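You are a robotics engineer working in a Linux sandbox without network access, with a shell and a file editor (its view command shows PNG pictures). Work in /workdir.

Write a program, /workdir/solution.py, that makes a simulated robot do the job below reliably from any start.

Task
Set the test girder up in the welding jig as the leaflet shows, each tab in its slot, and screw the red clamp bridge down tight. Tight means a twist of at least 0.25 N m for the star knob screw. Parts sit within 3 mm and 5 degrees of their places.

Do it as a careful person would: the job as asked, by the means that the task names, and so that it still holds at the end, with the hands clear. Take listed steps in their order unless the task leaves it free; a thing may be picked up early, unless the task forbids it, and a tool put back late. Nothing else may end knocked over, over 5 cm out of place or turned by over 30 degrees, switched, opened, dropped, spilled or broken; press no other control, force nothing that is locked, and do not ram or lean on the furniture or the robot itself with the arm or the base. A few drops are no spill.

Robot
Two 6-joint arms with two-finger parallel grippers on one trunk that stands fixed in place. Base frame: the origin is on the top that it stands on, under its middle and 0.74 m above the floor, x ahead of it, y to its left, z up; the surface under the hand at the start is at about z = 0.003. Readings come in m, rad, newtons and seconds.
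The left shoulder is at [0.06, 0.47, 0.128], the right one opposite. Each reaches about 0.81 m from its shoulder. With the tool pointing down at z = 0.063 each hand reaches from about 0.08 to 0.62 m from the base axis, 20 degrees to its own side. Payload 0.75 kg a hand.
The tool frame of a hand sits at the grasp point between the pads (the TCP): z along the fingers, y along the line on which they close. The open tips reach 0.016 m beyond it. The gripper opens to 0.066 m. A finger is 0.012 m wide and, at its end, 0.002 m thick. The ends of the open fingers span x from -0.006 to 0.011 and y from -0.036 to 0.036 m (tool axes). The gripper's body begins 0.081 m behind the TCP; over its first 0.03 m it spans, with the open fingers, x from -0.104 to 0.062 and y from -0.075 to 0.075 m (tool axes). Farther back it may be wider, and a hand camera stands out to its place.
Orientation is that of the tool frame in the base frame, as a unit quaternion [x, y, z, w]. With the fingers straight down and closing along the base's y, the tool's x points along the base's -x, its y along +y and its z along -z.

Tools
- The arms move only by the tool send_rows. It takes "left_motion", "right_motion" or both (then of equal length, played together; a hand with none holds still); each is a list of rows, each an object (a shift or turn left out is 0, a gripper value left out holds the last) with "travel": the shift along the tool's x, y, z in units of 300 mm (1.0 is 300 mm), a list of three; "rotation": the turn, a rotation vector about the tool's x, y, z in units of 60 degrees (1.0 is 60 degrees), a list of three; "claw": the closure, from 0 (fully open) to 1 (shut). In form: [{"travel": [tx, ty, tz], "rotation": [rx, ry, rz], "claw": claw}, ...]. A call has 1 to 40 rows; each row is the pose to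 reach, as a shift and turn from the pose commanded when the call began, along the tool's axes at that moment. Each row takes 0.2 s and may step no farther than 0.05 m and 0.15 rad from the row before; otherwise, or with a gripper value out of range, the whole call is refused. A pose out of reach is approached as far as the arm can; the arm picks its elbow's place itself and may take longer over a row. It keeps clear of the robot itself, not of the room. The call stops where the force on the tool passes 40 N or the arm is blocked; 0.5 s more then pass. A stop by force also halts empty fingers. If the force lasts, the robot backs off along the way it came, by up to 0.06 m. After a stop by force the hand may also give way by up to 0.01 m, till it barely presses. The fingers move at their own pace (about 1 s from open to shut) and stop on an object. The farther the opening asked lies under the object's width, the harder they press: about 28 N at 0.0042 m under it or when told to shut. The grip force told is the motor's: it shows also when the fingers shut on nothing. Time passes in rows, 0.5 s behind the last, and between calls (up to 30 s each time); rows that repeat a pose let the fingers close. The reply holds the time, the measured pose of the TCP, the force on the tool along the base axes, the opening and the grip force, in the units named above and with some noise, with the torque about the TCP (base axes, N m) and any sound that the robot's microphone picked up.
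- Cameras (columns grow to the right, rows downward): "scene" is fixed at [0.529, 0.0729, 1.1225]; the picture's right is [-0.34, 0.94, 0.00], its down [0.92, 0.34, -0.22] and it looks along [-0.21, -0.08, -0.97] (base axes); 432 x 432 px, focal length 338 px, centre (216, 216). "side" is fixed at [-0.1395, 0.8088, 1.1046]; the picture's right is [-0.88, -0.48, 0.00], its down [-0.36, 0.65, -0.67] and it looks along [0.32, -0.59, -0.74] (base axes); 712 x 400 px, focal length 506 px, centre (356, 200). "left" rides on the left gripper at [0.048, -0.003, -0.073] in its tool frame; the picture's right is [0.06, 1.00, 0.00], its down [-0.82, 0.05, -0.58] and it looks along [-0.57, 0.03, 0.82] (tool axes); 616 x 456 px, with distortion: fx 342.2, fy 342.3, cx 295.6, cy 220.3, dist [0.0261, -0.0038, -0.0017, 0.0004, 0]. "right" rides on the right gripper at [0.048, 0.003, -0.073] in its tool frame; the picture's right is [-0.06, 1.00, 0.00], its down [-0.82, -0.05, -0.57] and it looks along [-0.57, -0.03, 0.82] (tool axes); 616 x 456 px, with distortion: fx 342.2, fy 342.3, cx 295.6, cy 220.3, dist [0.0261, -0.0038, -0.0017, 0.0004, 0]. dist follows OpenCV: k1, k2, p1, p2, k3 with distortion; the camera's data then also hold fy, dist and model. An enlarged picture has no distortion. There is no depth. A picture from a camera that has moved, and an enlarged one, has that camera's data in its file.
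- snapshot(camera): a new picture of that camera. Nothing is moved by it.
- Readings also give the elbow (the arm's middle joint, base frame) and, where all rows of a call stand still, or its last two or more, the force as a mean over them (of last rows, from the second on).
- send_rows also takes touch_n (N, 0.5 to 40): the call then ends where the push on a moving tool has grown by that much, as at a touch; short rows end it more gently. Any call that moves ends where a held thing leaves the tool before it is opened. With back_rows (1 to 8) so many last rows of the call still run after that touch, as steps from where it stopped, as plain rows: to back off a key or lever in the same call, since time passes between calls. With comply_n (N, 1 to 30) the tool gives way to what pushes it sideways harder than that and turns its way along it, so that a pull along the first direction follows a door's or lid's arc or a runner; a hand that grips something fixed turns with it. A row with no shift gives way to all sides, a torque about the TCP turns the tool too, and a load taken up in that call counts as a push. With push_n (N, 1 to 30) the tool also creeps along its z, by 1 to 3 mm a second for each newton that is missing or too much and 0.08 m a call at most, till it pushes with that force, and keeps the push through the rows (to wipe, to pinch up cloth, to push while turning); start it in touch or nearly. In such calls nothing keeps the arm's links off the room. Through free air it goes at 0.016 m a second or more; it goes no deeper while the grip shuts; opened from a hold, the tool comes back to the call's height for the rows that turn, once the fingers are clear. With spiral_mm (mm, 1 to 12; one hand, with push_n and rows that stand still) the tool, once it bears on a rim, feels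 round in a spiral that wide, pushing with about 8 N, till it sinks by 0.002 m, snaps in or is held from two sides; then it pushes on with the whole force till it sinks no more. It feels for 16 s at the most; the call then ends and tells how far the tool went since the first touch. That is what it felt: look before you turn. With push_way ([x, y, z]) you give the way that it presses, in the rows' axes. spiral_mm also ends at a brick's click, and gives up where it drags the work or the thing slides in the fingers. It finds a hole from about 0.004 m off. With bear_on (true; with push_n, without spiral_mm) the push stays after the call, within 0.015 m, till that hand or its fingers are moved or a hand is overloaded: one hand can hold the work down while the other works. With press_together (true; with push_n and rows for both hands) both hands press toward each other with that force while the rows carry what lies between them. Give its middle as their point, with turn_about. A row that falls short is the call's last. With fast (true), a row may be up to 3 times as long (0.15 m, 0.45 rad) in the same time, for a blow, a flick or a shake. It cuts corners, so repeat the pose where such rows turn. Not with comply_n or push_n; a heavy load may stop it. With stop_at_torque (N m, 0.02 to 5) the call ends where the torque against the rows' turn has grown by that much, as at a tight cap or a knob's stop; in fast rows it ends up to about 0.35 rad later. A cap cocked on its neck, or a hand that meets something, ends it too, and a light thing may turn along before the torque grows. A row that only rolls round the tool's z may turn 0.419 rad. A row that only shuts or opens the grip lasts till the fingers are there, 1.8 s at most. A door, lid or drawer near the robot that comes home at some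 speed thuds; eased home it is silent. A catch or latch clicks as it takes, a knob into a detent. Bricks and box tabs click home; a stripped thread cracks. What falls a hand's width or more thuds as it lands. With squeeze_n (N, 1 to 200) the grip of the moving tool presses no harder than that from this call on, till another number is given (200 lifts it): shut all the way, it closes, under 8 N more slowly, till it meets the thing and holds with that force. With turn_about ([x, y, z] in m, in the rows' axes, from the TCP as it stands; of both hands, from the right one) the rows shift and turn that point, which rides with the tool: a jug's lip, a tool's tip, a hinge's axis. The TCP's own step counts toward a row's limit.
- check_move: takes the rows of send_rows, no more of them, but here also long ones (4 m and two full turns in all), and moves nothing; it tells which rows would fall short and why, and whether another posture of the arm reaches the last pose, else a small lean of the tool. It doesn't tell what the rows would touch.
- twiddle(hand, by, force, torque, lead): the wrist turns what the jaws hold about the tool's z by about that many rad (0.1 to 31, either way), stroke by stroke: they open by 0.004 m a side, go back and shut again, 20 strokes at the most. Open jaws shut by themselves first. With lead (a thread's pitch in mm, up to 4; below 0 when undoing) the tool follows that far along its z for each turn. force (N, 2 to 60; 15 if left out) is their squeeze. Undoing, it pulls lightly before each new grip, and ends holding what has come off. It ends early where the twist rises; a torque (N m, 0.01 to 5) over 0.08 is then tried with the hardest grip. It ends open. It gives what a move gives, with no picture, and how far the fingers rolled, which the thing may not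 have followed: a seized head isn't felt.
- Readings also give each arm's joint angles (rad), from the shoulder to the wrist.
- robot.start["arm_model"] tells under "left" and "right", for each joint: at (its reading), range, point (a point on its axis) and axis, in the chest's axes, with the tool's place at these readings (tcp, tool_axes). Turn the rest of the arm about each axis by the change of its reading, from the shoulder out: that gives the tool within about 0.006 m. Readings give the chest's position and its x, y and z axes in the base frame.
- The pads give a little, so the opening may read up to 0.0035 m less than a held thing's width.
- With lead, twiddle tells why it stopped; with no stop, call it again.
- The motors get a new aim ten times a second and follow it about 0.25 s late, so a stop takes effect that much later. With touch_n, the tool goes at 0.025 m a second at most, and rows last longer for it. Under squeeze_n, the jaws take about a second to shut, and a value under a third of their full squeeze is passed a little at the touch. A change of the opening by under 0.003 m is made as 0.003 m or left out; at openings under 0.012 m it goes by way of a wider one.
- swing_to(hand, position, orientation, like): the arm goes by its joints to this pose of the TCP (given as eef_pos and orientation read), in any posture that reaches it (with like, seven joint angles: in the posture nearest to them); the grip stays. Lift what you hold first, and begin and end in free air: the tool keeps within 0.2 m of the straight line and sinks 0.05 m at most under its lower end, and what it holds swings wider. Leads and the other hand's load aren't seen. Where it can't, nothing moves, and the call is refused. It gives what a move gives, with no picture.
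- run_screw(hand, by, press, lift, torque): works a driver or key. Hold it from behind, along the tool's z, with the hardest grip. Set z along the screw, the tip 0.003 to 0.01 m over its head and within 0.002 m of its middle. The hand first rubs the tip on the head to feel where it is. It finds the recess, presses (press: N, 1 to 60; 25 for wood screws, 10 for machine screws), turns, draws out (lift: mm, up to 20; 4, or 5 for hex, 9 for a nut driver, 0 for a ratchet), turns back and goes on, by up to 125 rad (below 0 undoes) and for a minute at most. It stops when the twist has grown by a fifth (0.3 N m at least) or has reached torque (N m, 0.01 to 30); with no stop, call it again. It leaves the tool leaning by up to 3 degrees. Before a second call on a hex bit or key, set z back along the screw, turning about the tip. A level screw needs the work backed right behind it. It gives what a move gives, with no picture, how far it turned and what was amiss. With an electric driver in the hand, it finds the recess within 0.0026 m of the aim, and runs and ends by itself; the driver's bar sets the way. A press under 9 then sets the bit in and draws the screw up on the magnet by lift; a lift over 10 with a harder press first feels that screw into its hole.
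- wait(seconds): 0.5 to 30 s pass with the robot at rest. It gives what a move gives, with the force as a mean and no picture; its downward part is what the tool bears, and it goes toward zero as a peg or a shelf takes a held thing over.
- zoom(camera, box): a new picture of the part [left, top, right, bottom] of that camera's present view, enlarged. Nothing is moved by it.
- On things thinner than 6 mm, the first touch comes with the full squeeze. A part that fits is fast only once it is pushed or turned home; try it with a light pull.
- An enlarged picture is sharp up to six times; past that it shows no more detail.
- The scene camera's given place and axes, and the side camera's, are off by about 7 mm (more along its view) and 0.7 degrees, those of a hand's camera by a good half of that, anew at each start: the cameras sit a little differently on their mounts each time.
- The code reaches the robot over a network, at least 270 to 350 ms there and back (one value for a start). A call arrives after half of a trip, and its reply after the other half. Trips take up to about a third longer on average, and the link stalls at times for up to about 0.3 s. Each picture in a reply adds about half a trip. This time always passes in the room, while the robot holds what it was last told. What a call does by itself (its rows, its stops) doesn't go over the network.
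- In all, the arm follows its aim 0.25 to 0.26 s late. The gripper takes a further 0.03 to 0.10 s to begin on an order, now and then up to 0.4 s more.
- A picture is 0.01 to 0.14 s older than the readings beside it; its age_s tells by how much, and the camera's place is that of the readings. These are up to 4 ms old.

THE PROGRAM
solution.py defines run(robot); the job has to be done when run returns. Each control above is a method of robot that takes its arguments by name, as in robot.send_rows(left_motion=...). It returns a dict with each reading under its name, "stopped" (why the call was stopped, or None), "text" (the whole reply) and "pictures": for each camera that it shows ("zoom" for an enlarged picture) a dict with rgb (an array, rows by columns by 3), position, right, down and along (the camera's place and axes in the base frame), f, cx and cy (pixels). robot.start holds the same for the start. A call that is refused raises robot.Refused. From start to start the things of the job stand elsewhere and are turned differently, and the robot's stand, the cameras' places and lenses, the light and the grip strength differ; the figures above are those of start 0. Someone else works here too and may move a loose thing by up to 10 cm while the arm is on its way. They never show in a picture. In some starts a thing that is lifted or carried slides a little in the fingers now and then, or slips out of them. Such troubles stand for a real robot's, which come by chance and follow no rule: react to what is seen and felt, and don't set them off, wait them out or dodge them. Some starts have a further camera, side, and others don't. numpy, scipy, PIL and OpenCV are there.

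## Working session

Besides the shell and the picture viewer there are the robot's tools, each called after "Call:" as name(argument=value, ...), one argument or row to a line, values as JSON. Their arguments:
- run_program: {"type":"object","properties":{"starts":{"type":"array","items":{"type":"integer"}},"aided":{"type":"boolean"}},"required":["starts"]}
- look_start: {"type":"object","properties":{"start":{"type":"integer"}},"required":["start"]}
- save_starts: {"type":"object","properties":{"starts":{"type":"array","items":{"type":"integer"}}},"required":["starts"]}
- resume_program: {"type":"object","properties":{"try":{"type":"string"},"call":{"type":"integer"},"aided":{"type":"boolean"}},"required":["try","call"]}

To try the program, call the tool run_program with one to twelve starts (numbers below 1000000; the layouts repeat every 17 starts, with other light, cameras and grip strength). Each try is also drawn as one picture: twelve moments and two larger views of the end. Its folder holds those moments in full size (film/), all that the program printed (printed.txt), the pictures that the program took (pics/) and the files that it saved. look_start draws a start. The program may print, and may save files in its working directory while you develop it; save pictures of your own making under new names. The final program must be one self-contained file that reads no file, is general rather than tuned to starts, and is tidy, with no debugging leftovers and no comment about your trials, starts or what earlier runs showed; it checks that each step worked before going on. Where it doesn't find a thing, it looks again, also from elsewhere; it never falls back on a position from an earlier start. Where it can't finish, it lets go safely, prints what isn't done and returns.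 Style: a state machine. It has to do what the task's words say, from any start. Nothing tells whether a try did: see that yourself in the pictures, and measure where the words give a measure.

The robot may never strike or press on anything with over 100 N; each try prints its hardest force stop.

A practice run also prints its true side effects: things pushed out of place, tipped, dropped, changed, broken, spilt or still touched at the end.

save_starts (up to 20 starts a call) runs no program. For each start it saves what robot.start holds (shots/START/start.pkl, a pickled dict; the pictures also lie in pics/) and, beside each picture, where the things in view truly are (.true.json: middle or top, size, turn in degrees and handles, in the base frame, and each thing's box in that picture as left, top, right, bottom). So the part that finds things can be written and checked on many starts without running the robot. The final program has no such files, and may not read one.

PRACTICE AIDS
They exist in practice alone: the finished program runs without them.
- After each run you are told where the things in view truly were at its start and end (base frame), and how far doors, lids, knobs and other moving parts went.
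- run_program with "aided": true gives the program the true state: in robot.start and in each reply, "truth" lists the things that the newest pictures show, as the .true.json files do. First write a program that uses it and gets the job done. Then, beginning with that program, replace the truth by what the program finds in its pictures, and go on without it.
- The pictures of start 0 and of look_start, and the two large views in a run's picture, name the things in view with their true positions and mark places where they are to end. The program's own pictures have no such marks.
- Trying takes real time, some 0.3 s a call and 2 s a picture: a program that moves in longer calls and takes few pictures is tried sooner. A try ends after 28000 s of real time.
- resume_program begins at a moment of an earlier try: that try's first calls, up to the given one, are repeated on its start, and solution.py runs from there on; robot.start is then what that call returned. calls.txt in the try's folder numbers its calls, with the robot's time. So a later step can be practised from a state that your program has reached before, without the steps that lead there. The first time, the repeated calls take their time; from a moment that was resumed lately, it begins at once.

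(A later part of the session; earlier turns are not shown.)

```bash
cd /workdir; cat src/g_plan.py
```

```text
from f_world import *  # dev

# ---------------------------------------------------------------- ways through the air

LEVERS = np.array([0.7, 0.7, 0.5, 0.25, 0.3, 0.15])
CRUISE = 70 * MM


def clearance(arm, q, obstacles, most, width=None):
    """How far an arm with what it holds is from the obstacles and from itself, up to `most`."""
    *hand, forearm, upper = arm.bodies(q, width)
    hand += [Body(arm.load.shape, hand[-1].pose @ arm.hold)] if arm.load else []
    most = room([forearm, upper], [body for body in obstacles if body is not arm.foot], most)
    return room(hand, obstacles + [upper], most)


def route(arm, goal, obstacles, keep):
    """Joint waypoints to the goal that stay `keep` from the obstacles, less near both ends; None if none is found."""
    def height(q):
        tool = arm.tool(q)
        return min(tool[2, 3] - 16 * MM, Body(arm.load.shape, tool @ arm.hold).bottom if arm.load else 1)

    ends = np.array([(clearance(arm, q, obstacles, keep), height(q)) for q in (arm.q, goal)])
    if ends[1, 0] < 2 * MM:
        return None

    def spare(q):
        away = np.linalg.norm((q - np.array([arm.q, goal])) * LEVERS, axis=1)
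        needed, floor = np.minimum((ends - 3 * MM + 0.15 * away[:, None]).min(0), (keep, CRUISE))
        return min(clearance(arm, q, obstacles, needed + 50 * MM) - needed, height(q) - floor)

    def free(a, b):
        share, length = 0.0, np.abs(b - a) @ LEVERS + 1e-9
        while share < 1:
            left = spare(a + (b - a) * share)
            if left < 0:
                return False
            share += (left + 8 * MM) / length
        return True

    def raised(q, by):
        return q - np.array([0, by, 0, 0, -by * (q[4] < 1.5), 0])

    rng, known = np.random.default_rng(0), {}
    nodes = [arm.q, goal]
    fresh = [raised(q, by) for q in (arm.q, goal, (arm.q + goal) / 2) for by in (0.12, 0.3, 0.55)]
    fresh += [arm.solve(arm.tool(q) @ pose(-Z * back)) for q in (arm.q, goal) for back in (0.05, 0.12)]
    for _ in range(4):
        nodes += [q for q in fresh if q is not None and arm.margin(q) > 0.03 and spare(q) > 0]
        scaled = np.array(nodes) * LEVERS
        lengths = np.linalg.norm(scaled[:, None] - scaled, axis=2) + 0.04
        for _ in range(60):
            for (i, j), is_free in known.items():
                lengths[i, j] = lengths[j, i] = lengths[i, j] * is_free
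            before = dijkstra(lengths, indices=1, return_predecessors=True)[1]
            if before[0] < 0:
                break
            path = [0]
            while path[-1] != 1:
                path.append(before[path[-1]])
            for leg in zip(path, path[1:]):
                if leg not in known:
                    known[leg] = free(nodes[leg[0]], nodes[leg[1]])
                if not known[leg]:
                    break
            else:
                return [nodes[i] for i in path[1:]]
        fresh = [raised(arm.q + (goal - arm.q) * rng.random(), 0.6 * rng.random()) + rng.normal(size=6) * 0.3
                 for _ in range(20)]
    return None


# ---------------------------------------------------------------- places to look from

def outlooks(arm, target, distances, elevations, rolls=(0, 180)):
    """Joint readings at which the hand's camera has the target between and beyond the fingers."""
    out = []
    for distance, elevation, azimuth, roll in itertools.product(distances, elevations, range(0, 360, 20), rolls):
        turn = rot(Z * azimuth * DEG) @ rot(Y * (90 + elevation) * DEG)
        eye = target - turn[:, 2] * distance
        turn = turn @ rot(Z * roll * DEG) @ rot(Y * 24 * DEG)
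        q = arm.solve(pose(eye - turn @ arm.eye[:3, 3], turn), 0.12, False)
        if q is not None and abs(q[3]) < 2:
            out.append(q)
    return out


def vantage(arm, options, merit, subject, obstacles, keep, hiders=None):
    """Of the options with room for the arm, the best by its merit times the share of the subject in sight."""
    best, lens = (0, None), arm.lens
    for bound, q in sorted(((merit(q), q) for q in options), key=lambda entry: -entry[0]):
        if bound <= best[0]:
            break
        if clearance(arm, q, obstacles, keep, OPEN) >= keep:
            lens.pose = arm.camera(q)
            lens.blind = arm.fingers(lens.pose @ inv(arm.eye), OPEN)
            points = edge_rows(lens, [subject])[:, :3]
            points = points[::len(points) // 60 + 1]
            share = lens.sees(points, obstacles if hiders is None else hiders).mean()
            best = max(best, (bound * min(1.0, share / 0.75) ** 2, q), key=lambda entry: entry[0])
    return best[1]


# ---------------------------------------------------------------- picking and placing

# The bridge may be taken a little askew where there is no other way; it comes square as the fingers close.
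SKEWS = [nudged(np.eye(4), np.r_[0, 0, 0, X * skew * DEG], PINCH / 2) for skew in (0, -7, 7, -13, 13)]


class Stance:
    """One arm at a part with one grip: how wide it opens, how far it backs off and how far it lifts."""

    def __init__(self, arm, grip, local, at, q, cost):
        self.arm, self.grip, self.local, self.tool, self.q = arm, grip, local, at @ local, q
        self.cost = cost + grip.cost / 2 + 0.05 / arm.margin(q) + 0.2 * q[3] ** 2 + 0.03 * q[5] ** 2
        self.opening = self.back = self.rise = None

    def vet(self, body, obstacles, slack):
        """Work out the ways in and out; returns what tight room adds to the cost, or None where there is none."""
        arm, tool, width = self.arm, self.tool, self.grip.width
        if room(arm.fingers(tool, width), obstacles, 0) < -slack or not self.arm_fits(tool, obstacles + [body]):
            return None
        for play in np.array([9, 6, 4, 2.5]) * MM:
            self.opening = min(OPEN, width + 2 * play)
            self.back = self.way_out(body, obstacles, slack, play / 3)
            if self.back:
                break
        else:
            return None
        for self.rise in np.arange(20, 150, 10) * MM:
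            lifted = shifted(tool, Z * self.rise)
            fingers = arm.fingers(lifted, width)
            if room(fingers, obstacles, 2 * MM) < 2 * MM - slack or not self.arm_fits(lifted, obstacles):
                return None
            if room(fingers + [Body(body.shape, shifted(body.pose, Z * self.rise))], obstacles, 13 * MM) > 12 * MM:
                return (9 * MM / play - 1) * 0.6
        return None

    def arm_fits(self, tool, obstacles):
        q = self.arm.solve(tool, 0.04, False)
        if q is None or np.abs(q - self.q).max() > 1:
            return False
        palm, *limbs = self.arm.links(q)[1]
        return (room([palm], obstacles + limbs[1:], 8 * MM) >= 8 * MM
                and room(limbs, [body for body in obstacles if body is not self.arm.foot], 12 * MM) >= 12 * MM)

    def way_out(self, body, obstacles, slack, needed):
        """How far the open hand backs off till it is well clear, or None."""
        for back in np.array([0, 8, 18, 30, 45, 60, 80, 100]) * MM:
            tool = self.tool @ pose(-Z * back)
            free = room(self.arm.fingers(shifted(tool, Z * (3 * MM + slack)), self.opening), obstacles, 16 * MM)
            own = room(self.arm.fingers(tool, self.opening), [body], 16 * MM) if back else 0
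            if free < needed or own < 0 or (back > 40 * MM and not self.arm_fits(tool, obstacles + [body])):
                return None
            if back > 40 * MM and min(free, own) > 15 * MM:
                return back
        return None


class Site:
    """A pose of a part, with the stances for it; they are vetted only when they are asked for."""

    def __init__(self, kind, at, holds, obstacles, seat=None, slack=0.3 * MM):
        self.body, self.obstacles, self.seat, self.slack = Body(kind.shape, at), obstacles, seat, slack
        self.options, self.vetted = {}, {}
        skews = SKEWS if kind is BRIDGE and not seat else SKEWS[:1]
        for arm, grip in holds:
            stances = []
            for twin, skew in itertools.product(kind.twins, skews):
                local = twin @ grip.tool @ skew
                tool = at @ local
                q = arm.solve(tool, exact=False) if tool[2, 2] < 0.1 else None
                if q is not None:
                    stances.append(Stance(arm, grip, local, at, q, 14 * abs(skew[1, 2])))
            if stances:
                self.options[arm, grip] = sorted(stances, key=lambda stance: stance.cost)

    def stance(self, hold):
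        if hold not in self.vetted:
            best = None
            for stance in self.options.get(hold, ()):
                if best and stance.cost >= best.cost:
                    break
                extra = stance.vet(self.body, self.obstacles, self.slack)
                if extra is not None:
                    stance.cost += extra
                    best = stance if not best or stance.cost < best.cost else best
            self.vetted[hold] = best
        return self.vetted[hold]


class Move:
    """One carrying of a part by one arm to a seat; `cost` includes the moves that have to follow."""

    def __init__(self, part, pick, place, seat, cost):
        self.part, self.pick, self.place, self.seat, self.cost = part, pick, place, seat, cost


def cheapest_move(part, start, end, limit=math.inf):
    """The cheapest move between two sites, or None where there is none under the limit."""
    best = None
    bounds = {hold: start.options[hold][0].cost + end.options[hold][0].cost + part.failures.count(hold)
              for hold in start.options if hold in end.options}
    for hold in sorted(bounds, key=bounds.get):
        if bounds[hold] >= limit:
            break
        if end.stance(hold) and start.stance(hold):
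            cost = start.stance(hold).cost + end.stance(hold).cost + part.failures.count(hold)
            if cost < limit:
                best, limit = Move(part, start.stance(hold), end.stance(hold), end.seat, cost), cost
    return best


class Planner:
    """Chooses the next move: straight to a seat, by way of berths, or to get a thing out of the way."""

    RELAY = 4

    def __init__(self, world, arms):
        self.world, self.arms = world, arms

    def site(self, part, seat=None, without=(), holds=None, slack=0.3 * MM):
        """Where a part lies, or a seat for it; it has no stances while a loose thing is in the part's own way."""
        at, obstacles = seat.pose if seat else part.pose, self.world.bodies(part, *without)
        loose = [other for other in self.world.parts if not other.seat and other in obstacles]
        passage = [Body(part.shape, shifted(at, Z * height * MM)) for height in (0 if seat else 8, 16, 30)]
        if any(body.distance(other, 0) < (0 if seat else -2.5 * MM) for body in passage for other in loose):
            holds = []
        elif holds is None:
            arms = [arm for arm in self.arms if norm(at[:3, 3] - arm.chain.shoulder) < 0.85]
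            holds = list(itertools.product(arms, part.kind.grips))
        return Site(part.kind, at, holds, obstacles, seat, slack)

    def direct(self, parts, seats, without=()):
        best, ends = None, {}
        for part in parts:
            start = self.site(part, None, without)
            for seat in seats:
                near = norm(part.place - seat.pose[:3, 3]) < 0.15
                if near or seat not in ends:
                    end = self.site(part, seat, without)
                    ends.update({} if near else {seat: end})
                best = cheapest_move(part, start, end if near else ends[seat], best.cost if best else math.inf) or best
        return best

    def relayed(self, part, seat, without=()):
        """The first of two or three moves that bring a part to a seat."""
        start, end = self.site(part, None, without), self.site(part, seat, without)
        if not any(map(start.stance, start.options)) or not any(map(end.stance, end.options)):
            return None
        firsts, lasts, best = [], [], None
        for berth in self.world.berths(part, seat.pose[:3, 3]):
            if best and berth.cost + self.RELAY + 1 > best.cost:
                break
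            site = self.site(part, berth, without)
            first, last = cheapest_move(part, start, site), cheapest_move(part, site, end)
            if first and last:
                first.cost += last.cost + berth.cost + self.RELAY
                best = first if not best or first.cost < best.cost else best
            elif first or last:
                (firsts if first else lasts).append((site, first or last))
        if best:
            return best
        firsts, lasts = (sorted(legs, key=lambda leg: leg[0].seat.cost + leg[1].cost)[:8] for legs in (firsts, lasts))
        for (one, first), (two, last) in itertools.product(firsts, lasts):
            middle = cheapest_move(part, one, two)
            if middle:
                first.cost += middle.cost + last.cost + one.seat.cost + two.seat.cost + 2 * self.RELAY
                return first
        return None

    def toward(self, parts, seats, without=()):
        """The cheapest first move of one of the parts toward one of the seats."""
        best = self.direct(parts, seats, without)
        if best and best.cost < self.RELAY + 3:
            return best
        pairs = sorted(itertools.product(parts, seats), key=lambda pair: norm(pair[0].place - pair[1].pose[:3, 3]))
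        for part, seat in pairs:
            move = self.relayed(part, seat, without)
            if move:
                return best if best and best.cost < move.cost else move
        return best

    def aside(self, part, holds=None):
        """The cheapest move of a part to a berth off the jig."""
        start, best = self.site(part, holds=holds), None
        for berth in self.world.berths(part, part.place):
            if berth.on is not self.world.jig and (not best or berth.cost < best.cost):
                move = cheapest_move(part, start, self.site(part, berth, holds=holds))
                if move:
                    move.cost += berth.cost
                    best = move if not best or move.cost < best.cost else best
        return best

    def held(self, arm, grip, seats):
        """The cheapest move of what an arm holds, as it now lies in the fingers, to one of the seats."""
        hold, best = (arm, Grip(inv(arm.hold), grip.width, 0)), None
        for seat in seats:
            if not best or seat.cost < best[0]:
                place = self.site(arm.load, seat, holds=[hold], slack=2.5 * MM).stance(hold)
                if place and (not best or seat.cost + place.cost < best[0]):
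                    best = (seat.cost + place.cost, place, seat)
        return best and best[1:]

    def next_move(self, seats):
        loose = [part for part in self.world.parts if not part.seat]
        parts = [part for part in loose if part.kind is seats[0].kind]
        alike = [part for part in self.world.parts if part.seat and part.kind is seats[0].kind]
        move = self.toward(parts, seats)
        if move:
            return move
        wanted = parts + [Body(seat.kind.shape, shifted(seat.pose, Z * 30 * MM)) for seat in seats]
        gaps = {other: min(other.distance(body, 0.1) for body in wanted + [self.world.jig] if body is not other)
                for other in loose}
        for other in sorted(gaps, key=gaps.get)[:4]:
            if gaps[other] < 0.1 and self.toward([part for part in parts if part is not other], seats, [other]):
                move = self.aside(other)
                if move:
                    return move
        return self.direct([part for part in alike if self.toward(parts, [part.seat], [part])], seats)
```

```bash
cd /workdir; cat src/h_crew.py
```

```text
from g_plan import *  # dev

# ---------------------------------------------------------------- both arms in the room

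CEILING = Body(boxes(((-300, 900), (-900, 900), (0, 130)), grain=400), np.eye(4))


class Crew:
    """Gets the arms about and looks at things."""

    def __init__(self, robot):
        self.robot = robot
        self.arms = [Arm(robot, hand) for hand in HANDS]
        self.world = World([arm.foot for arm in self.arms])
        self.scene = None

    def other(self, arm):
        return self.arms[arm is self.arms[0]]

    def obstacles(self, arm):
        return self.world.bodies(arm.load) + self.other(arm).bodies()

    def travel(self, arm, q):
        """Bring an arm to joint readings; the other one goes to rest if it is in the way."""
        if np.abs(arm.q - q).max() < 0.02:
            return
        other = self.other(arm)
        keep = (25 if min(len(a.sightings) for a in self.arms) > 3 else 55) * MM
        path = route(arm, q, self.obstacles(arm), keep)
        if not path and not other.load and q is not arm.rest:
            self.travel(other, other.rest)
        path = path or route(arm, q, self.obstacles(arm), keep) or route(arm, q, self.obstacles(arm), keep / 2)
        if not path:
            raise Trouble(f"there is no free way for the {arm.hand} arm")
        arm.untrim()
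        arm.follow(path, 0.03 if arm.load else 0.04)

    def make_way(self, arm, joints):
        """Send the other arm to rest if it is near any of these postures."""
        other = self.other(arm)
        if clearance(other, other.q, [body for q in joints for body in arm.bodies(q)], 45 * MM) < 45 * MM:
            self.travel(other, other.rest)

    def scene_view(self):
        """A sharp view of the whole table from the fixed camera, with the arms out of the way."""
        for arm in self.arms:
            self.travel(arm, arm.rest)
        whole = self.robot.snapshot(camera="scene")["pictures"]["scene"]
        view, tiles = View(whole), []
        half = min(view.width, view.height) // 6
        for x, y in itertools.product((0.1, 0.45), (-0.55, -0.2, 0.15, 0.5)):
            centre = np.clip(view.project(np.array([x, y, 0.0])), half, (view.width - half, view.height - half))
            box = [int(v) for v in np.r_[centre - half, centre + half]]
            tiles.append(self.robot.zoom(camera="scene", box=box)["pictures"]["zoom"])
        self.scene = self.from_afar(mosaic(whole, tiles, 3))
        return self.scene

    def from_afar(self, view):
        view.cov = spread((7, 7, 12), 0.7, view.pose[:3, :3])
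        view.blind = [body for arm in self.arms for body in arm.bodies()]
        return view

    def overviews(self):
        """Views of the whole table, from one camera after another."""
        yield self.scene_view()
        yield self.scene_view()
        if "side" in self.robot.start["pictures"]:
            yield self.from_afar(View(self.robot.snapshot(camera="side")["pictures"]["side"]))
        for arm in self.arms:
            q = arm.solve(pose((0.3, arm.side * 0.2, 0.38), rot(Y * 150 * DEG)))
            if q is not None:
                self.travel(arm, q)
                yield arm.look()

    def sight(self, arm, target, size=None):
        """A hand's view, with its pose and the arm's model corrected by the fixture nearest to the target."""
        view = arm.look(target if size else None, size)
        view.blind += self.other(arm).bodies()
        fixture = min(self.world.fixtures, key=lambda body: body.shape.distance(apply(inv(body.pose), [target]), 1))
        doubt = view.cov
        if fixture is self.world.jig and np.trace(doubt[:3, :3]) > (8 * MM) ** 2:
            doubt = self.place_by_rings(view, doubt)
        cov = self.world.anchor(view, doubt, fixture)
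        view.cov = doubt if cov is None else cov
        if cov is not None:
            if not arm.load:
                arm.learn(view, cov if fixture is self.world.jig else cov + spread(0.8, 0.2))
            arm.trim(view)
        if arm.load:
            arm.load.pose = view.pose @ inv(arm.eye) @ arm.hold
        return view

    def place_by_rings(self, view, doubt):
        jig = self.world.jig
        pairs = ring_pairs(view, jig.pose)
        if not pairs:
            return doubt
        fit = fit_points(view, apply(jig.pose, pairs[0]), pairs[1], view.eye, doubt)
        view.pose = fit.unmoved(view.pose)
        return 4 * fit.cov + spread(1, 0.3)

    def look_at(self, arm, subject, merit, distances, elevations, obstacles=(), stay=True):
        """Bring a hand's camera to the best place from which it sees the subject; returns whether there is one."""
        options = outlooks(arm, subject.middle, distances, elevations) + [arm.q] * stay
        q = vantage(arm, options, merit, subject, self.obstacles(arm) + list(obstacles), 35 * MM)
        if q is not None:
            self.travel(arm, q)
            if arm.width < OPEN - 4 * MM:
                arm.spread_fingers(OPEN)
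        return q is not None

    def nearest_arms(self, point):
        return sorted(self.arms, key=lambda arm: norm(point - arm.chain.shoulder))

    def examine(self, part, pick=None):
        """Find a part again from near by, if possible near the stance that picks it; returns whether it is there."""
        arms = [pick.arm, self.other(pick.arm)] if pick else self.nearest_arms(part.spot)
        for arm in arms:
            near = pick.q if pick and arm is pick.arm else arm.q

            def merit(q):
                return math.exp(-0.7 * norm((q - near) * LEVERS) - 0.3 * abs(q[5] - near[5]) - 0.5 * abs(q[3]))

            if self.look_at(arm, part, merit, (0.24, 0.3), (40, 55, 70)):
                return self.world.review(self.sight(arm, part.spot), part)
        raise Trouble(f"there is no place from which to see the {part.name}")

    def watch(self, arm, subject, postures):
        """Bring the other hand's camera to where it sees the subject from another side than the arm's own."""
        observer, own = self.other(arm), unit(subject.middle - arm.camera(postures[0])[:3, 3])

        def merit(q):
            ray = subject.middle - observer.camera(q)[:3, 3]
            effort = 0.25 * norm((q - observer.q) * LEVERS) + 0.1 * abs(q[3]) + 0.15 * (q is not observer.q)
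            return norm(np.cross(own, unit(ray))) ** 2 / max(norm(ray), 0.26) * math.exp(-effort)

        self.look_at(observer, subject, merit, (0.26, 0.33, 0.42), (25, 38, 52),
                     [body for q in postures for body in arm.bodies(q)])

    def sweep(self, kinds, hint):
        """Search the table with the hands' cameras until no part of these kinds is missing, the likely places first."""
        world = self.world
        cells = np.array(list(itertools.product(np.arange(0, 0.66, 0.05), np.arange(-0.7, 0.71, 0.05), [35 * MM])))
        weight = 1.0 + 4 * ~self.scene.sees(cells, world.bodies())
        for fixture in world.fixtures:
            weight += 3 * fixture.hides(self.scene.eye, cells * (1, 1, 0))
        for body in world.stand + [world.leaflet] * bool(world.leaflet):
            weight *= ~body.hides(body.middle + Z, cells * (1, 1, 0.3))
        if hint is not None:
            weight *= 1 + 50 * np.exp(-np.linalg.norm((cells - hint)[:, :2], axis=1) / 0.08)
        apart = np.linalg.norm(cells[:, None] - cells, axis=2)
        while weight.any() and any(map(world.missing, kinds)):
            cell = (np.exp(-(apart / 0.09) ** 2) @ weight * (weight > 0)).argmax()
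            for arm in self.nearest_arms(cells[cell]):
                if self.look_at(arm, Body(DISC.shape, pose(cells[cell])),
                                lambda q: math.exp(-0.5 * norm((q - arm.q) * LEVERS) - 0.5 * abs(q[3])),
                                (0.3, 0.36), (50, 70), stay=False):
                    view = self.sight(arm, cells[cell])
                    world.find_missing(view, cells[cell], 0.22)
                    weight[view.sees(cells, world.bodies()) & (apart[cell] < 0.17)] = 0
                    break
            weight[apart[cell] < 0.06] = 0

    def calibrate(self, arm):
        """Learn an arm's faults from views of the jig, each taken where its camera's pose is least known."""
        for width in (12 * MM, 36 * MM, OPEN):
            arm.spread_fingers(width)
            arm.learn_fingers(arm.look())
        jig, views = self.world.jig, []
        options = outlooks(arm, jig.place, (0.27, 0.36), (45, 65, 85), (0, 60, 120, 180, 240, 300))
        options = [q for q in options if room(arm.bodies(q)[:3], [CEILING], 30 * MM) >= 30 * MM]
        noise = np.linalg.inv(spread(1, 0.3))

        def merit(q):
            if not arm.sightings:
                return math.exp(-abs(q[3]) - 0.2 * abs(q[5])) * arm.camera(q)[2, 3]
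            return np.linalg.slogdet(np.eye(6) + arm.doubt(q) @ noise)[1] * math.exp(-0.1 * norm((q - arm.q) * LEVERS))

        for _ in range(12):
            q = vantage(arm, options, merit, jig, self.obstacles(arm), 60 * MM)
            if q is None or len(arm.sightings) >= 6:
                break
            options = [option for option in options if np.abs(option - q).max() > 0.25]
            self.travel(arm, q)
            known = len(arm.sightings)
            view = self.sight(arm, jig.place)
            views += [view] * (len(arm.sightings) > known)
        if len(views) < 4:
            raise Trouble(f"the {arm.hand} camera does not make out the jig")
        return views
```

```bash
cd /workdir; cat src/i_job.py; cat dev/tracer.py
```

```text
from h_crew import *  # dev

# ---------------------------------------------------------------- the job

PATIENCE = 18


class Job(Crew):
    """The state machine: each state is a method that returns the next one."""

    def __init__(self, robot):
        super().__init__(robot)
        self.planner = Planner(self.world, self.arms)
        self.move = self.twin = self.lost_at = None
        self.gates, self.tight = [], []
        self.tries = self.progress = self.setbacks = 0
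        self.ready = False

    def run(self, state):
        while state:
            try:
                state = state()
            except (Trouble, self.robot.Refused) as trouble:
                print(f"Trouble: {trouble}")
                state = self.recover if self.patient() else self.give_up

    def patient(self):
        """Count one more attempt; returns whether the job has moved on lately."""
        done = sum(bool(part.seat) for part in self.world.parts) + len(self.tight)
        self.setbacks = 0 if done > self.progress else self.setbacks + 1
        self.progress = max(self.progress, done)
        return self.setbacks < PATIENCE

    # -- getting to know the place

    def survey(self):
        world = self.world
        for view in self.overviews():
            if not world.jig:
                world.find_jig(view)
            if world.jig and world.anchor(view, view.cov, world.jig) is not None:
                world.find_fixtures(view)
                world.find_missing(view)
                if world.rack and world.block and world.leaflet:
                    break
        if not world.jig or not world.rack:
            raise Trouble("the jig or the rack is not to be seen")
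        return self.learn_arms

    def learn_arms(self):
        world, views = self.world, []
        for arm in self.arms:
            views += self.calibrate(arm)
            self.travel(arm, arm.rest)
        for fixture in world.fixtures[1:]:
            fit = align(views, [fixture], world.bodies(fixture), fixture.middle, spread((2, 2, 0.7), (0.1, 0.1, 0.5)))
            if fit.support > 0.2:
                for body in [fixture] + [p for p in world.parts if p.distance(fixture, 3 * MM) < 3 * MM]:
                    body.pose = fit.moved(body.pose)
        self.ready = True
        for view in views[::3]:
            world.find_missing(view, world.jig.place, 0.22)
        self.sweep(NEEDED, None)
        return self.choose

    def search(self):
        """Look again for the parts that the next step needs."""
        world, kind = self.world, self.world.open_seats()[0].kind
        for part in [part for part in world.parts if part.kind is kind and not part.seat]:
            self.examine(part)
        if world.missing(kind) and self.lost_at is None:
            view = self.scene_view()
            world.anchor(view, view.cov, world.jig)
            world.find_missing(view)
        self.sweep([kind], self.lost_at)
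        self.lost_at = None
        return self.choose

    # -- one part

    def choose(self):
        seats = self.world.open_seats()
        if not self.patient():
            return self.give_up
        if not seats:
            return self.tighten
        known = any(part.kind is seats[0].kind and not part.seat for part in self.world.parts)
        self.move = self.planner.next_move(seats) if known and self.lost_at is None else None
        return self.inspect if self.move else self.search

    def inspect(self):
        """Look at the part and its neighbours from near by, and plan the move again."""
        part, seat = self.move.part, self.move.seat
        self.make_way(self.move.pick.arm, [self.move.pick.q])
        was_seated, part.seat = part.seat, None
        if not self.examine(part, self.move.pick) or (not was_seated and self.world.claim(part)):
            return self.choose
        self.move = cheapest_move(part, self.planner.site(part), self.planner.site(part, seat))
        return self.grasp if self.move else self.choose

    def grasp(self):
        part, pick = self.move.part, self.move.pick
        arm = pick.arm
        self.make_way(arm, [pick.q])
        self.travel(arm, arm.joints_for(pick.tool @ pose(-Z * pick.back)))
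        arm.spread_fingers(pick.opening)
        if not self.world.track(self.sight(arm, part.spot), part, part.cov + part.loose(1.5, 1.5)):
            raise Trouble(f"the {part.name} is no longer where it was")
        tool = part.pose @ pick.local
        way, play = tool[:3, 2], (pick.opening - pick.grip.width) / 2
        arm.poise(shifted(tool, -way * 25 * MM), way, [PINCH], play / 4)
        arm.follow(arm.line(tool), 0.008)
        if abs(arm.miss(tool, way, [PINCH])[1]) > 1.8 * MM:
            arm.poise(tool, way, [PINCH], play / 3, 4 * MM)
        off = apply(inv(arm.tool()), apply(tool, PINCH)) - PINCH
        arm.spread_fingers(0)
        if not self.holds(arm):
            raise Trouble(f"the fingers did not close on the {part.name}")
        arm.take(part, pose(off * (1, 0, 1)) @ inv(pick.grip.tool))
        arm.reach(shifted(arm.tool(), Z * pick.rise), 5 * MM)
        return self.carry

    def holds(self, arm):
        width = self.move.pick.grip.width
        return 0.7 * width - 1.5 * MM < arm.width < width + 6 * MM

    def gauge(self, arm, gate=None):
        """Measure how a part lies in the fingers, and its guide in the jig; at a gate the other hand looks too."""
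        part, world = arm.load, self.world
        if not self.holds(arm):
            raise Trouble(f"the {part.name} has left the fingers")
        view = self.sight(arm, part.spot)
        if not any(world.track(view, part, arm.slide_cov(scale)) for scale in (1, 2.5)):
            raise Trouble(f"the {part.name} is not where it should be in the fingers")
        if gate:
            cov = part.cov + repivot(view.cov, view.eye, part.spot)
            second = self.sight(self.other(arm), self.focus(gate), 0.19)
            world.track(second, part, cov)
            world.follow_guide([view, second], gate.guide)
        arm.hold = inv(arm.tool()) @ part.pose

    def goal(self, gate=None, share=1):
        """The pose of the moving part at a gate, or in its seat."""
        seat = self.move.seat
        at = self.world.guided(seat, gate and gate.guide) @ self.twin
        return shifted(at, seat.pose[:3, :3] @ gate.shift * share) if gate else at

    def focus(self, gate):
        body = Body(self.move.part.shape, self.goal(gate))
        return (body.middle + apply(body.pose, body.toes.mean(0))) / 2

    def carry(self):
        """See how the part lies in the fingers, and bring it over its seat with the other hand looking on."""
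        move = self.move
        arm = move.pick.arm
        self.gauge(arm)
        found = self.planner.held(arm, move.pick.grip, [move.seat])
        if not found:
            raise Trouble(f"the {move.part.name} can't be set as it is held")
        return self.bring(*found)

    def bring(self, place, seat):
        move, arm = self.move, place.arm
        move.place, move.seat = place, seat
        self.twin, self.gates, self.tries = inv(seat.pose) @ place.tool @ arm.hold, list(seat.gates), 0
        aside = seat.pose[:3, :3] @ (seat.gates[0].shift * (1, 1, 0)) if seat.gates else np.zeros(3)
        postures = [place.q, arm.joints_for(place.tool @ pose(-Z * place.back)),
                    arm.joints_for(shifted(place.tool, aside + Z * (place.rise + 5 * MM)))]
        self.make_way(arm, postures)
        self.travel(arm, postures[-1])
        if not seat.gates:
            return self.set_down
        self.watch(arm, Body(arm.load.shape, self.goal(seat.gates[-1])), postures)
        self.gauge(arm, seat.gates[0])
        return self.line_up

    def line_up(self):
        """Bring the part to its next gate, as the cameras measure it."""
        arm, gate = self.move.pick.arm, self.gates[0]
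        toes = Body(arm.load.shape, self.goal(gate)).toes
        for _ in range(3):
            arm.poise(self.goal(gate) @ inv(arm.hold), -Z, apply(arm.hold, toes), gate.play)
            self.gauge(arm, gate)
            across, along = arm.miss(self.goal(gate) @ inv(arm.hold), -Z, apply(arm.hold, toes))
            if across < 1.4 * gate.play and abs(along) < 4 * MM:
                break
        if gate.shift[:2].any():
            self.gates.pop(0)
            return self.line_up
        return self.insert

    def insert(self):
        """Lower the part from its gate to the next one or into its seat, and feel for the way in if it stays up."""
        part, arm, gate = self.move.part, self.move.pick.arm, self.gates[0]
        last = len(self.gates) == 1
        depth = 0 if last else self.gates[1].shift[2] + 8 * MM
        goal = shifted(self.goal(gate, 0), Z * depth)
        toes = Body(part.shape, goal).toes
        arm.follow(arm.line(shifted(goal, -Z * 3 * MM) @ inv(arm.hold)), 0.003 if last else 0.005, False)
        if (apply(part.pose, toes) - apply(goal, toes))[:, 2].max() > 2.5 * MM:
            arm.press(8, spiral_mm=2.5)
        self.gauge(arm, gate if not last else Gate((0, 0, 0), 0, gate.guide))
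        if (apply(part.pose, toes) - apply(goal, toes))[:, 2].max() < (2 if last else 12) * MM:
            self.gates.pop(0)
            return self.release if last else self.line_up
        self.tries += 1
        if self.tries == 4:
            raise Trouble(f"the {part.name} does not go into its seat")
        arm.reach(shifted(arm.tool(), Z * (self.goal(gate)[2, 3] - part.place[2] + 3 * MM)), 4 * MM, 0.006)
        self.gauge(arm, gate)
        return self.line_up

    def set_down(self):
        """Stand the part on a level top."""
        arm = self.move.pick.arm
        arm.reach(shifted(self.goal(), Z * 12 * MM) @ inv(arm.hold), 4 * MM)
        arm.follow(arm.line(shifted(self.goal(), -Z * 4 * MM) @ inv(arm.hold)), 0.004, False)
        return self.release

    def release(self):
        place = self.move.place
        arm = place.arm
        arm.take(None, None)
        arm.send([arm.q + arm.lead.mean(0)] * 2)
        arm.spread_fingers(max(place.opening, 14 * MM))
        arm.reach(arm.tool() @ pose(-Z * place.back), 10 * MM)
        return self.verify

    def verify(self):
        """See whether the part has stayed where it was put."""
        move, world = self.move, self.world
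        part, arm = move.part, move.pick.arm
        view = self.sight(arm, part.spot)
        seen = world.track(view, part, part.loose(2, 3))
        if move.seat.gates:
            second = self.sight(self.other(arm), part.spot, 0.19)
            seen = world.track(second, part, part.cov if seen else part.loose(2, 3)) or seen
        if not seen and not self.examine(part):
            self.lost_at = part.spot
        elif move.seat in world.open_seats() and not world.claim(part):
            part.failures.append((arm, move.pick.grip))
        self.move = None
        return self.choose

    # -- the screws

    def tighten(self):
        return self.finish

    # -- endings and mishaps

    def recover(self):
        """Get the hand clear after a trouble, and set down what it still holds."""
        if not self.ready:
            return self.survey
        if not self.move:
            return self.choose
        part, pick = self.move.part, self.move.pick
        arm = pick.arm
        part.failures.append((arm, pick.grip))
        arm.read(self.robot.wait(seconds=1))
        if arm.load and self.holds(arm):
            return self.put_back
        if arm.load:
            self.world.parts.remove(part)
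            self.lost_at = part.spot
            arm.take(None, None)
        self.move = None
        if clearance(arm, arm.q, self.obstacles(arm), 15 * MM) < 15 * MM:
            arm.spread_fingers(max(arm.width, pick.opening))
            arm.reach(arm.tool() @ pose(-Z * pick.back), 10 * MM)
        return self.choose

    def put_back(self):
        """Lift the held part clear and take it to a berth, from where it can be picked up anew."""
        part, pick = self.move.part, self.move.pick
        arm = pick.arm
        for _ in range(6):
            if clearance(arm, arm.q, self.obstacles(arm), 10 * MM) < 10 * MM:
                arm.reach(shifted(arm.tool(), Z * 20 * MM), 8 * MM)
        berths = [berth for berth in self.world.berths(part, part.place, 0) if berth.on is not self.world.jig]
        found = self.planner.held(arm, pick.grip, berths)
        return self.bring(*found) if found else self.give_up

    def give_up(self):
        """Lower and let go of anything that is held."""
        for arm in self.arms:
            with contextlib.suppress(Trouble, self.robot.Refused):
                if arm.load:
                    arm.press(3)
                    arm.take(None, None)
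                    arm.spread_fingers(arm.width + 12 * MM)
                    arm.reach(arm.tool() @ pose(-Z * 50 * MM), 10 * MM)
        return self.finish

    def finish(self):
        for arm in self.arms:
            with contextlib.suppress(Trouble, self.robot.Refused):
                self.travel(arm, arm.rest)
        undone = [f"{count - len(self.world.seated(kind))} x {kind.name} not set" for kind, count in NEEDED.items()
                  if len(self.world.seated(kind)) < count]
        undone += [f"{2 - len(self.tight)} x {SCREW.name} not tight"] * (len(self.tight) < 2)
        print("Not done: " + "; ".join(undone) if undone else "The girder is set up and clamped.")


def run(robot):
    job = Job(robot)
    job.run(job.survey)
"""Logging and checkpoints for practice runs."""
import sys,os,pickle,time,traceback,io
os.environ['OMP_NUM_THREADS']=os.environ['OPENBLAS_NUM_THREADS']='1'
sys.path[:0]=['/workdir/src','/workdir/dev']
import numpy as np, cv2
cv2.setNumThreads(1)
import a_geom,b_shape,c_models,d_vision,e_arm,f_world,g_plan,h_crew,i_job
from i_job import *
MODS=[a_geom,b_shape,c_models,d_vision,e_arm,f_world,g_plan,h_crew,i_job]
np.set_printoptions(precision=2,suppress=True,linewidth=200)
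LOG=None; T0=time.time(); JOB=None; BOT=None
def log(*a):
    if LOG: print('%4d %5.0f'%(BOT.n,time.time()-T0),*a,file=LOG,flush=True)
class Bot:
    def __init__(s,r,n=0): s.r=r; s.n=n; s.start=r.start; s.Refused=r.Refused; s.last=None; s.t=0
    def __getattr__(s,name):
        f=getattr(s.r,name)
        def call(**kw):
            r=f(**kw); s.n+=1
            if 'time' in r: s.last=r
            odd={k:v for k,v in kw.items() if not k.endswith('motion') and k not in('camera','box')}
            txt=[l for l in r['text'].split('\n') if l and not any(l.startswith(p) for p in('time','left_','right_','chest','picture','Picture','left joints allow','right joints allow')) and 'joints allow' not in l]
            if name not in('snapshot','zoom') and (odd or r.get('stopped') or txt): log('   call',name,{k:np.round(v,2).tolist() if not isinstance(v,str) else v for k,v in odd.items()},r.get('stopped'),' | '.join(txt)[:420])
            return r
        return call
def registry():
    reg={}
    for k,v in vars(i_job).items():
        if isinstance(v,Shape): reg[k]=v
        if isinstance(v,Kind):
            reg[k]=v; reg[k+'.shape']=v.shape
            for i,g in enumerate(v.grips): reg['%s.%d'%(k,i)]=g
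    for k,v in FINGERS.items(): reg['finger%d'%k]=v
    return reg
REG=registry(); IDS={id(v):k for k,v in REG.items()}
class Pk(pickle.Pickler):
    def persistent_id(s,o):
        if isinstance(o,Bot): return 'bot'
        if isinstance(o,np.ndarray) and o.ndim==3 and o.size>1e5: return 'img'
        return IDS.get(id(o))
class Un(pickle.Unpickler):
    def persistent_load(s,k): return BOT if k=='bot' else None if k=='img' else REG.get(k)
def load(f): return Un(open(f,'rb')).load()
def mm(v): return np.round(np.asarray(v)*1000,1)
def step(g): return '%s %s°'%(mm(g[:3]),np.round(np.degrees(g[3:]),1))
def patch(cls,name):
    def deco(f):
        old=getattr(cls,name); setattr(cls,name,lambda s,*a,**k:f(old,s,*a,**k))
    return deco
FITS=[]
_align=d_vision.align
def align2(*a):
    f=_align(*a); FITS.append(f); del FITS[:-3]; return f
for m in MODS[3:]: m.align=align2
def keep(tag,view,bodies,others,extra=None):
    if os.path.isdir('fit'):
        Pk(open('fit/%04d_%s.pkl'%(getattr(view,'n',BOT.n),tag),'wb')).dump(dict(view=view,bodies=bodies,others=others,extra=extra))
@patch(Arm,'look')
def _(old,s,*a,**k):
    v=old(s,*a,**k); v.n=BOT.n; v.hand=s.hand; return v
@patch(World,'anchor')
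def _(old,s,view,cov,fixture):
    p=view.pose; r=old(s,view,cov,fixture); f=FITS[-1]
    log('   anchor',getattr(view,'hand','scene'),fixture.name,'OK' if r is not None else 'FAIL','s%.2f a%d st%.1f'%(f.support,f.amount,f.strain),step(gap(p,view.pose)))
    B=[fixture]+[p for p in s.parts if p.seat and fixture is s.jig]; keep('anchor',view,B,s.bodies(*B),(p,cov)); return r
@patch(World,'track')
def _(old,s,view,part,cov):
    p=part.pose; sp=part.spot; r=old(s,view,part,cov); f=FITS[-1]
    log('   track',getattr(view,'hand','scene'),part.name,'OK' if r else 'FAIL','s%.2f a%d st%.1f'%(f.support,f.amount,f.strain),step(f.step),'at',mm(part.spot))
    keep('track_'+part.name.split()[-1],view,[part],s.bodies(part),(p,cov)); return r
@patch(World,'find')
def _(old,s,view,kind,*a,**k):
    keep('find_'+kind.name.split()[-1],view,[],s.bodies(),(kind,a,k,s)); t=time.process_time(); r=old(s,view,kind,*a,**k)
    log('   find',kind.name,'%.1fs'%(time.process_time()-t),*['%.2f%s t%d'%(p.merit,mm(p.spot).round(),np.degrees(angle(p.pose[:3,2],Z))) for p in r]); return r
@patch(Arm,'learn_fingers')
def _(old,s,view):
    e=s.eye; r=old(s,view); f=FITS[-1]; log('   fingers',s.hand,r,'s%.2f a%d'%(f.support,f.amount),step(gap(s.mount,s.eye))); return r
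@patch(Arm,'follow')
def _(old,s,way,*a,**k):
    old(s,way,*a,**k); log('   follow',s.hand,len(way),'miss',step(gap(s.tool(way[-1]),s.tool())),'at',mm(s.tool()[:3,3]).round(),'w%.1f'%(s.width*1000),'F',np.round(BOT.last[s.hand+'_ft_force']))
@patch(Arm,'spread_fingers')
def _(old,s,w,*a,**k):
    t=s.tool(); old(s,w,*a,**k); log('   claw',s.hand,'%.1f -> %.1f'%(w*1000,s.width*1000),'moved',step(gap(t,s.tool())))
@patch(Job,'gauge')
def _(old,s,arm,gate=None):
    h=arm.hold; r=old(s,arm,gate); p=arm.load
    if gate is not None:
        G=s.goal(gate,0); toes=Body(p.shape,G).toes; d=(apply(p.pose,toes)-apply(G,toes))@s.world.jig.pose[:3,:3]
        log('  GAUGE toes',mm(d.mean(0)),'turn',np.round(np.degrees(gap(G,p.pose)[3:])@s.world.jig.pose[:3,:3],1),'hold',step(gap(h,arm.hold)))
    else: log('  HOLD',step(gap(h,arm.hold)))
    return r
@patch(World,'follow_guide')
def _(old,s,views,kind):
    old(s,views,kind)
    for p in s.seated(kind):
        f=FITS[-1]; J=inv(s.jig.pose); log('   guide',p.name,'s%.2f a%d'%(f.support,f.amount),'off seat',step(gap(J@p.seat.pose,J@p.pose)))
@patch(Arm,'learn_friction')
def _(old,s,before,moved):
    print(s.hand,s.load.name.replace(' ','_') if s.load else '-',*np.round(np.r_[s.q,s.command-s.q,s.heading,moved],4),file=open('lead.txt','a')); old(s,before,moved)
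def describe(job):
    m=job.move
    if not m: return ''
    lean=lambda s:np.degrees(angle(s.tool[:3,2],-Z))
    return '%s %s %s -> %s %s lean %d/%d cost %.1f'%(m.pick.arm.hand,m.part.name,mm(m.part.spot).round(),m.seat.on.name if m.seat.on else 'table',mm(m.seat.local[:3,3]).round(),lean(m.pick),lean(m.place),m.cost)
STATES=[n for n in('survey learn_arms choose search inspect grasp carry line_up insert set_down release verify tighten turn recover put_back review_all finish give_up').split() if hasattr(Job,n)]
STOP=[None]
def hook(name):
    @patch(Job,name)
    def _(old,s):
        Pk(open('ck/%04d_%s.pkl'%(BOT.n,name),'wb')).dump((s,name,BOT.n))
        log('==',name,describe(s) if name in('inspect','grasp') else '')
        if STOP[0] and STOP[0](s,name): log('STOP'); return None
        t=time.process_time(); m=s.move
        try: r=old(s)
        except Trouble as e: log('!! TROUBLE',e); raise
        if name=='verify': log('  VERIFY',m.part.name,'seated' if m.part.seat else 'not seated',step(gap(m.seat.pose,m.part.twin_near(m.seat.pose))))
        if time.process_time()-t>8: log('   cpu %.0f s'%(time.process_time()-t))
        return r
for n in STATES: hook(n)
def begin(robot,ck=None):
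    global LOG,BOT,T0
    T0=time.time(); LOG=open('log.txt','w'); BOT=Bot(robot)
    for d in('ck','fit'): os.makedirs(d,exist_ok=True)
    if ck is None: job=Job(BOT); return job,job.survey
    job,name,BOT.n=load(ck); job.planner.__class__=Planner
    for a in job.arms: a.read(robot.start) if 'time' in robot.start else None
    return job,getattr(job,name)
def go(robot,ck=None,stop=None,state=None):
    job,first=begin(robot,ck); STOP[0]=stop
    try: job.run(getattr(job,state) if state else first)
    except Exception: log(traceback.format_exc()); print(traceback.format_exc()[-400:])
    print('calls',BOT.n,'real %d s cpu %d s'%(time.time()-T0,time.process_time()),'seated',sum(bool(p.seat) for p in job.world.parts))
    return job
```

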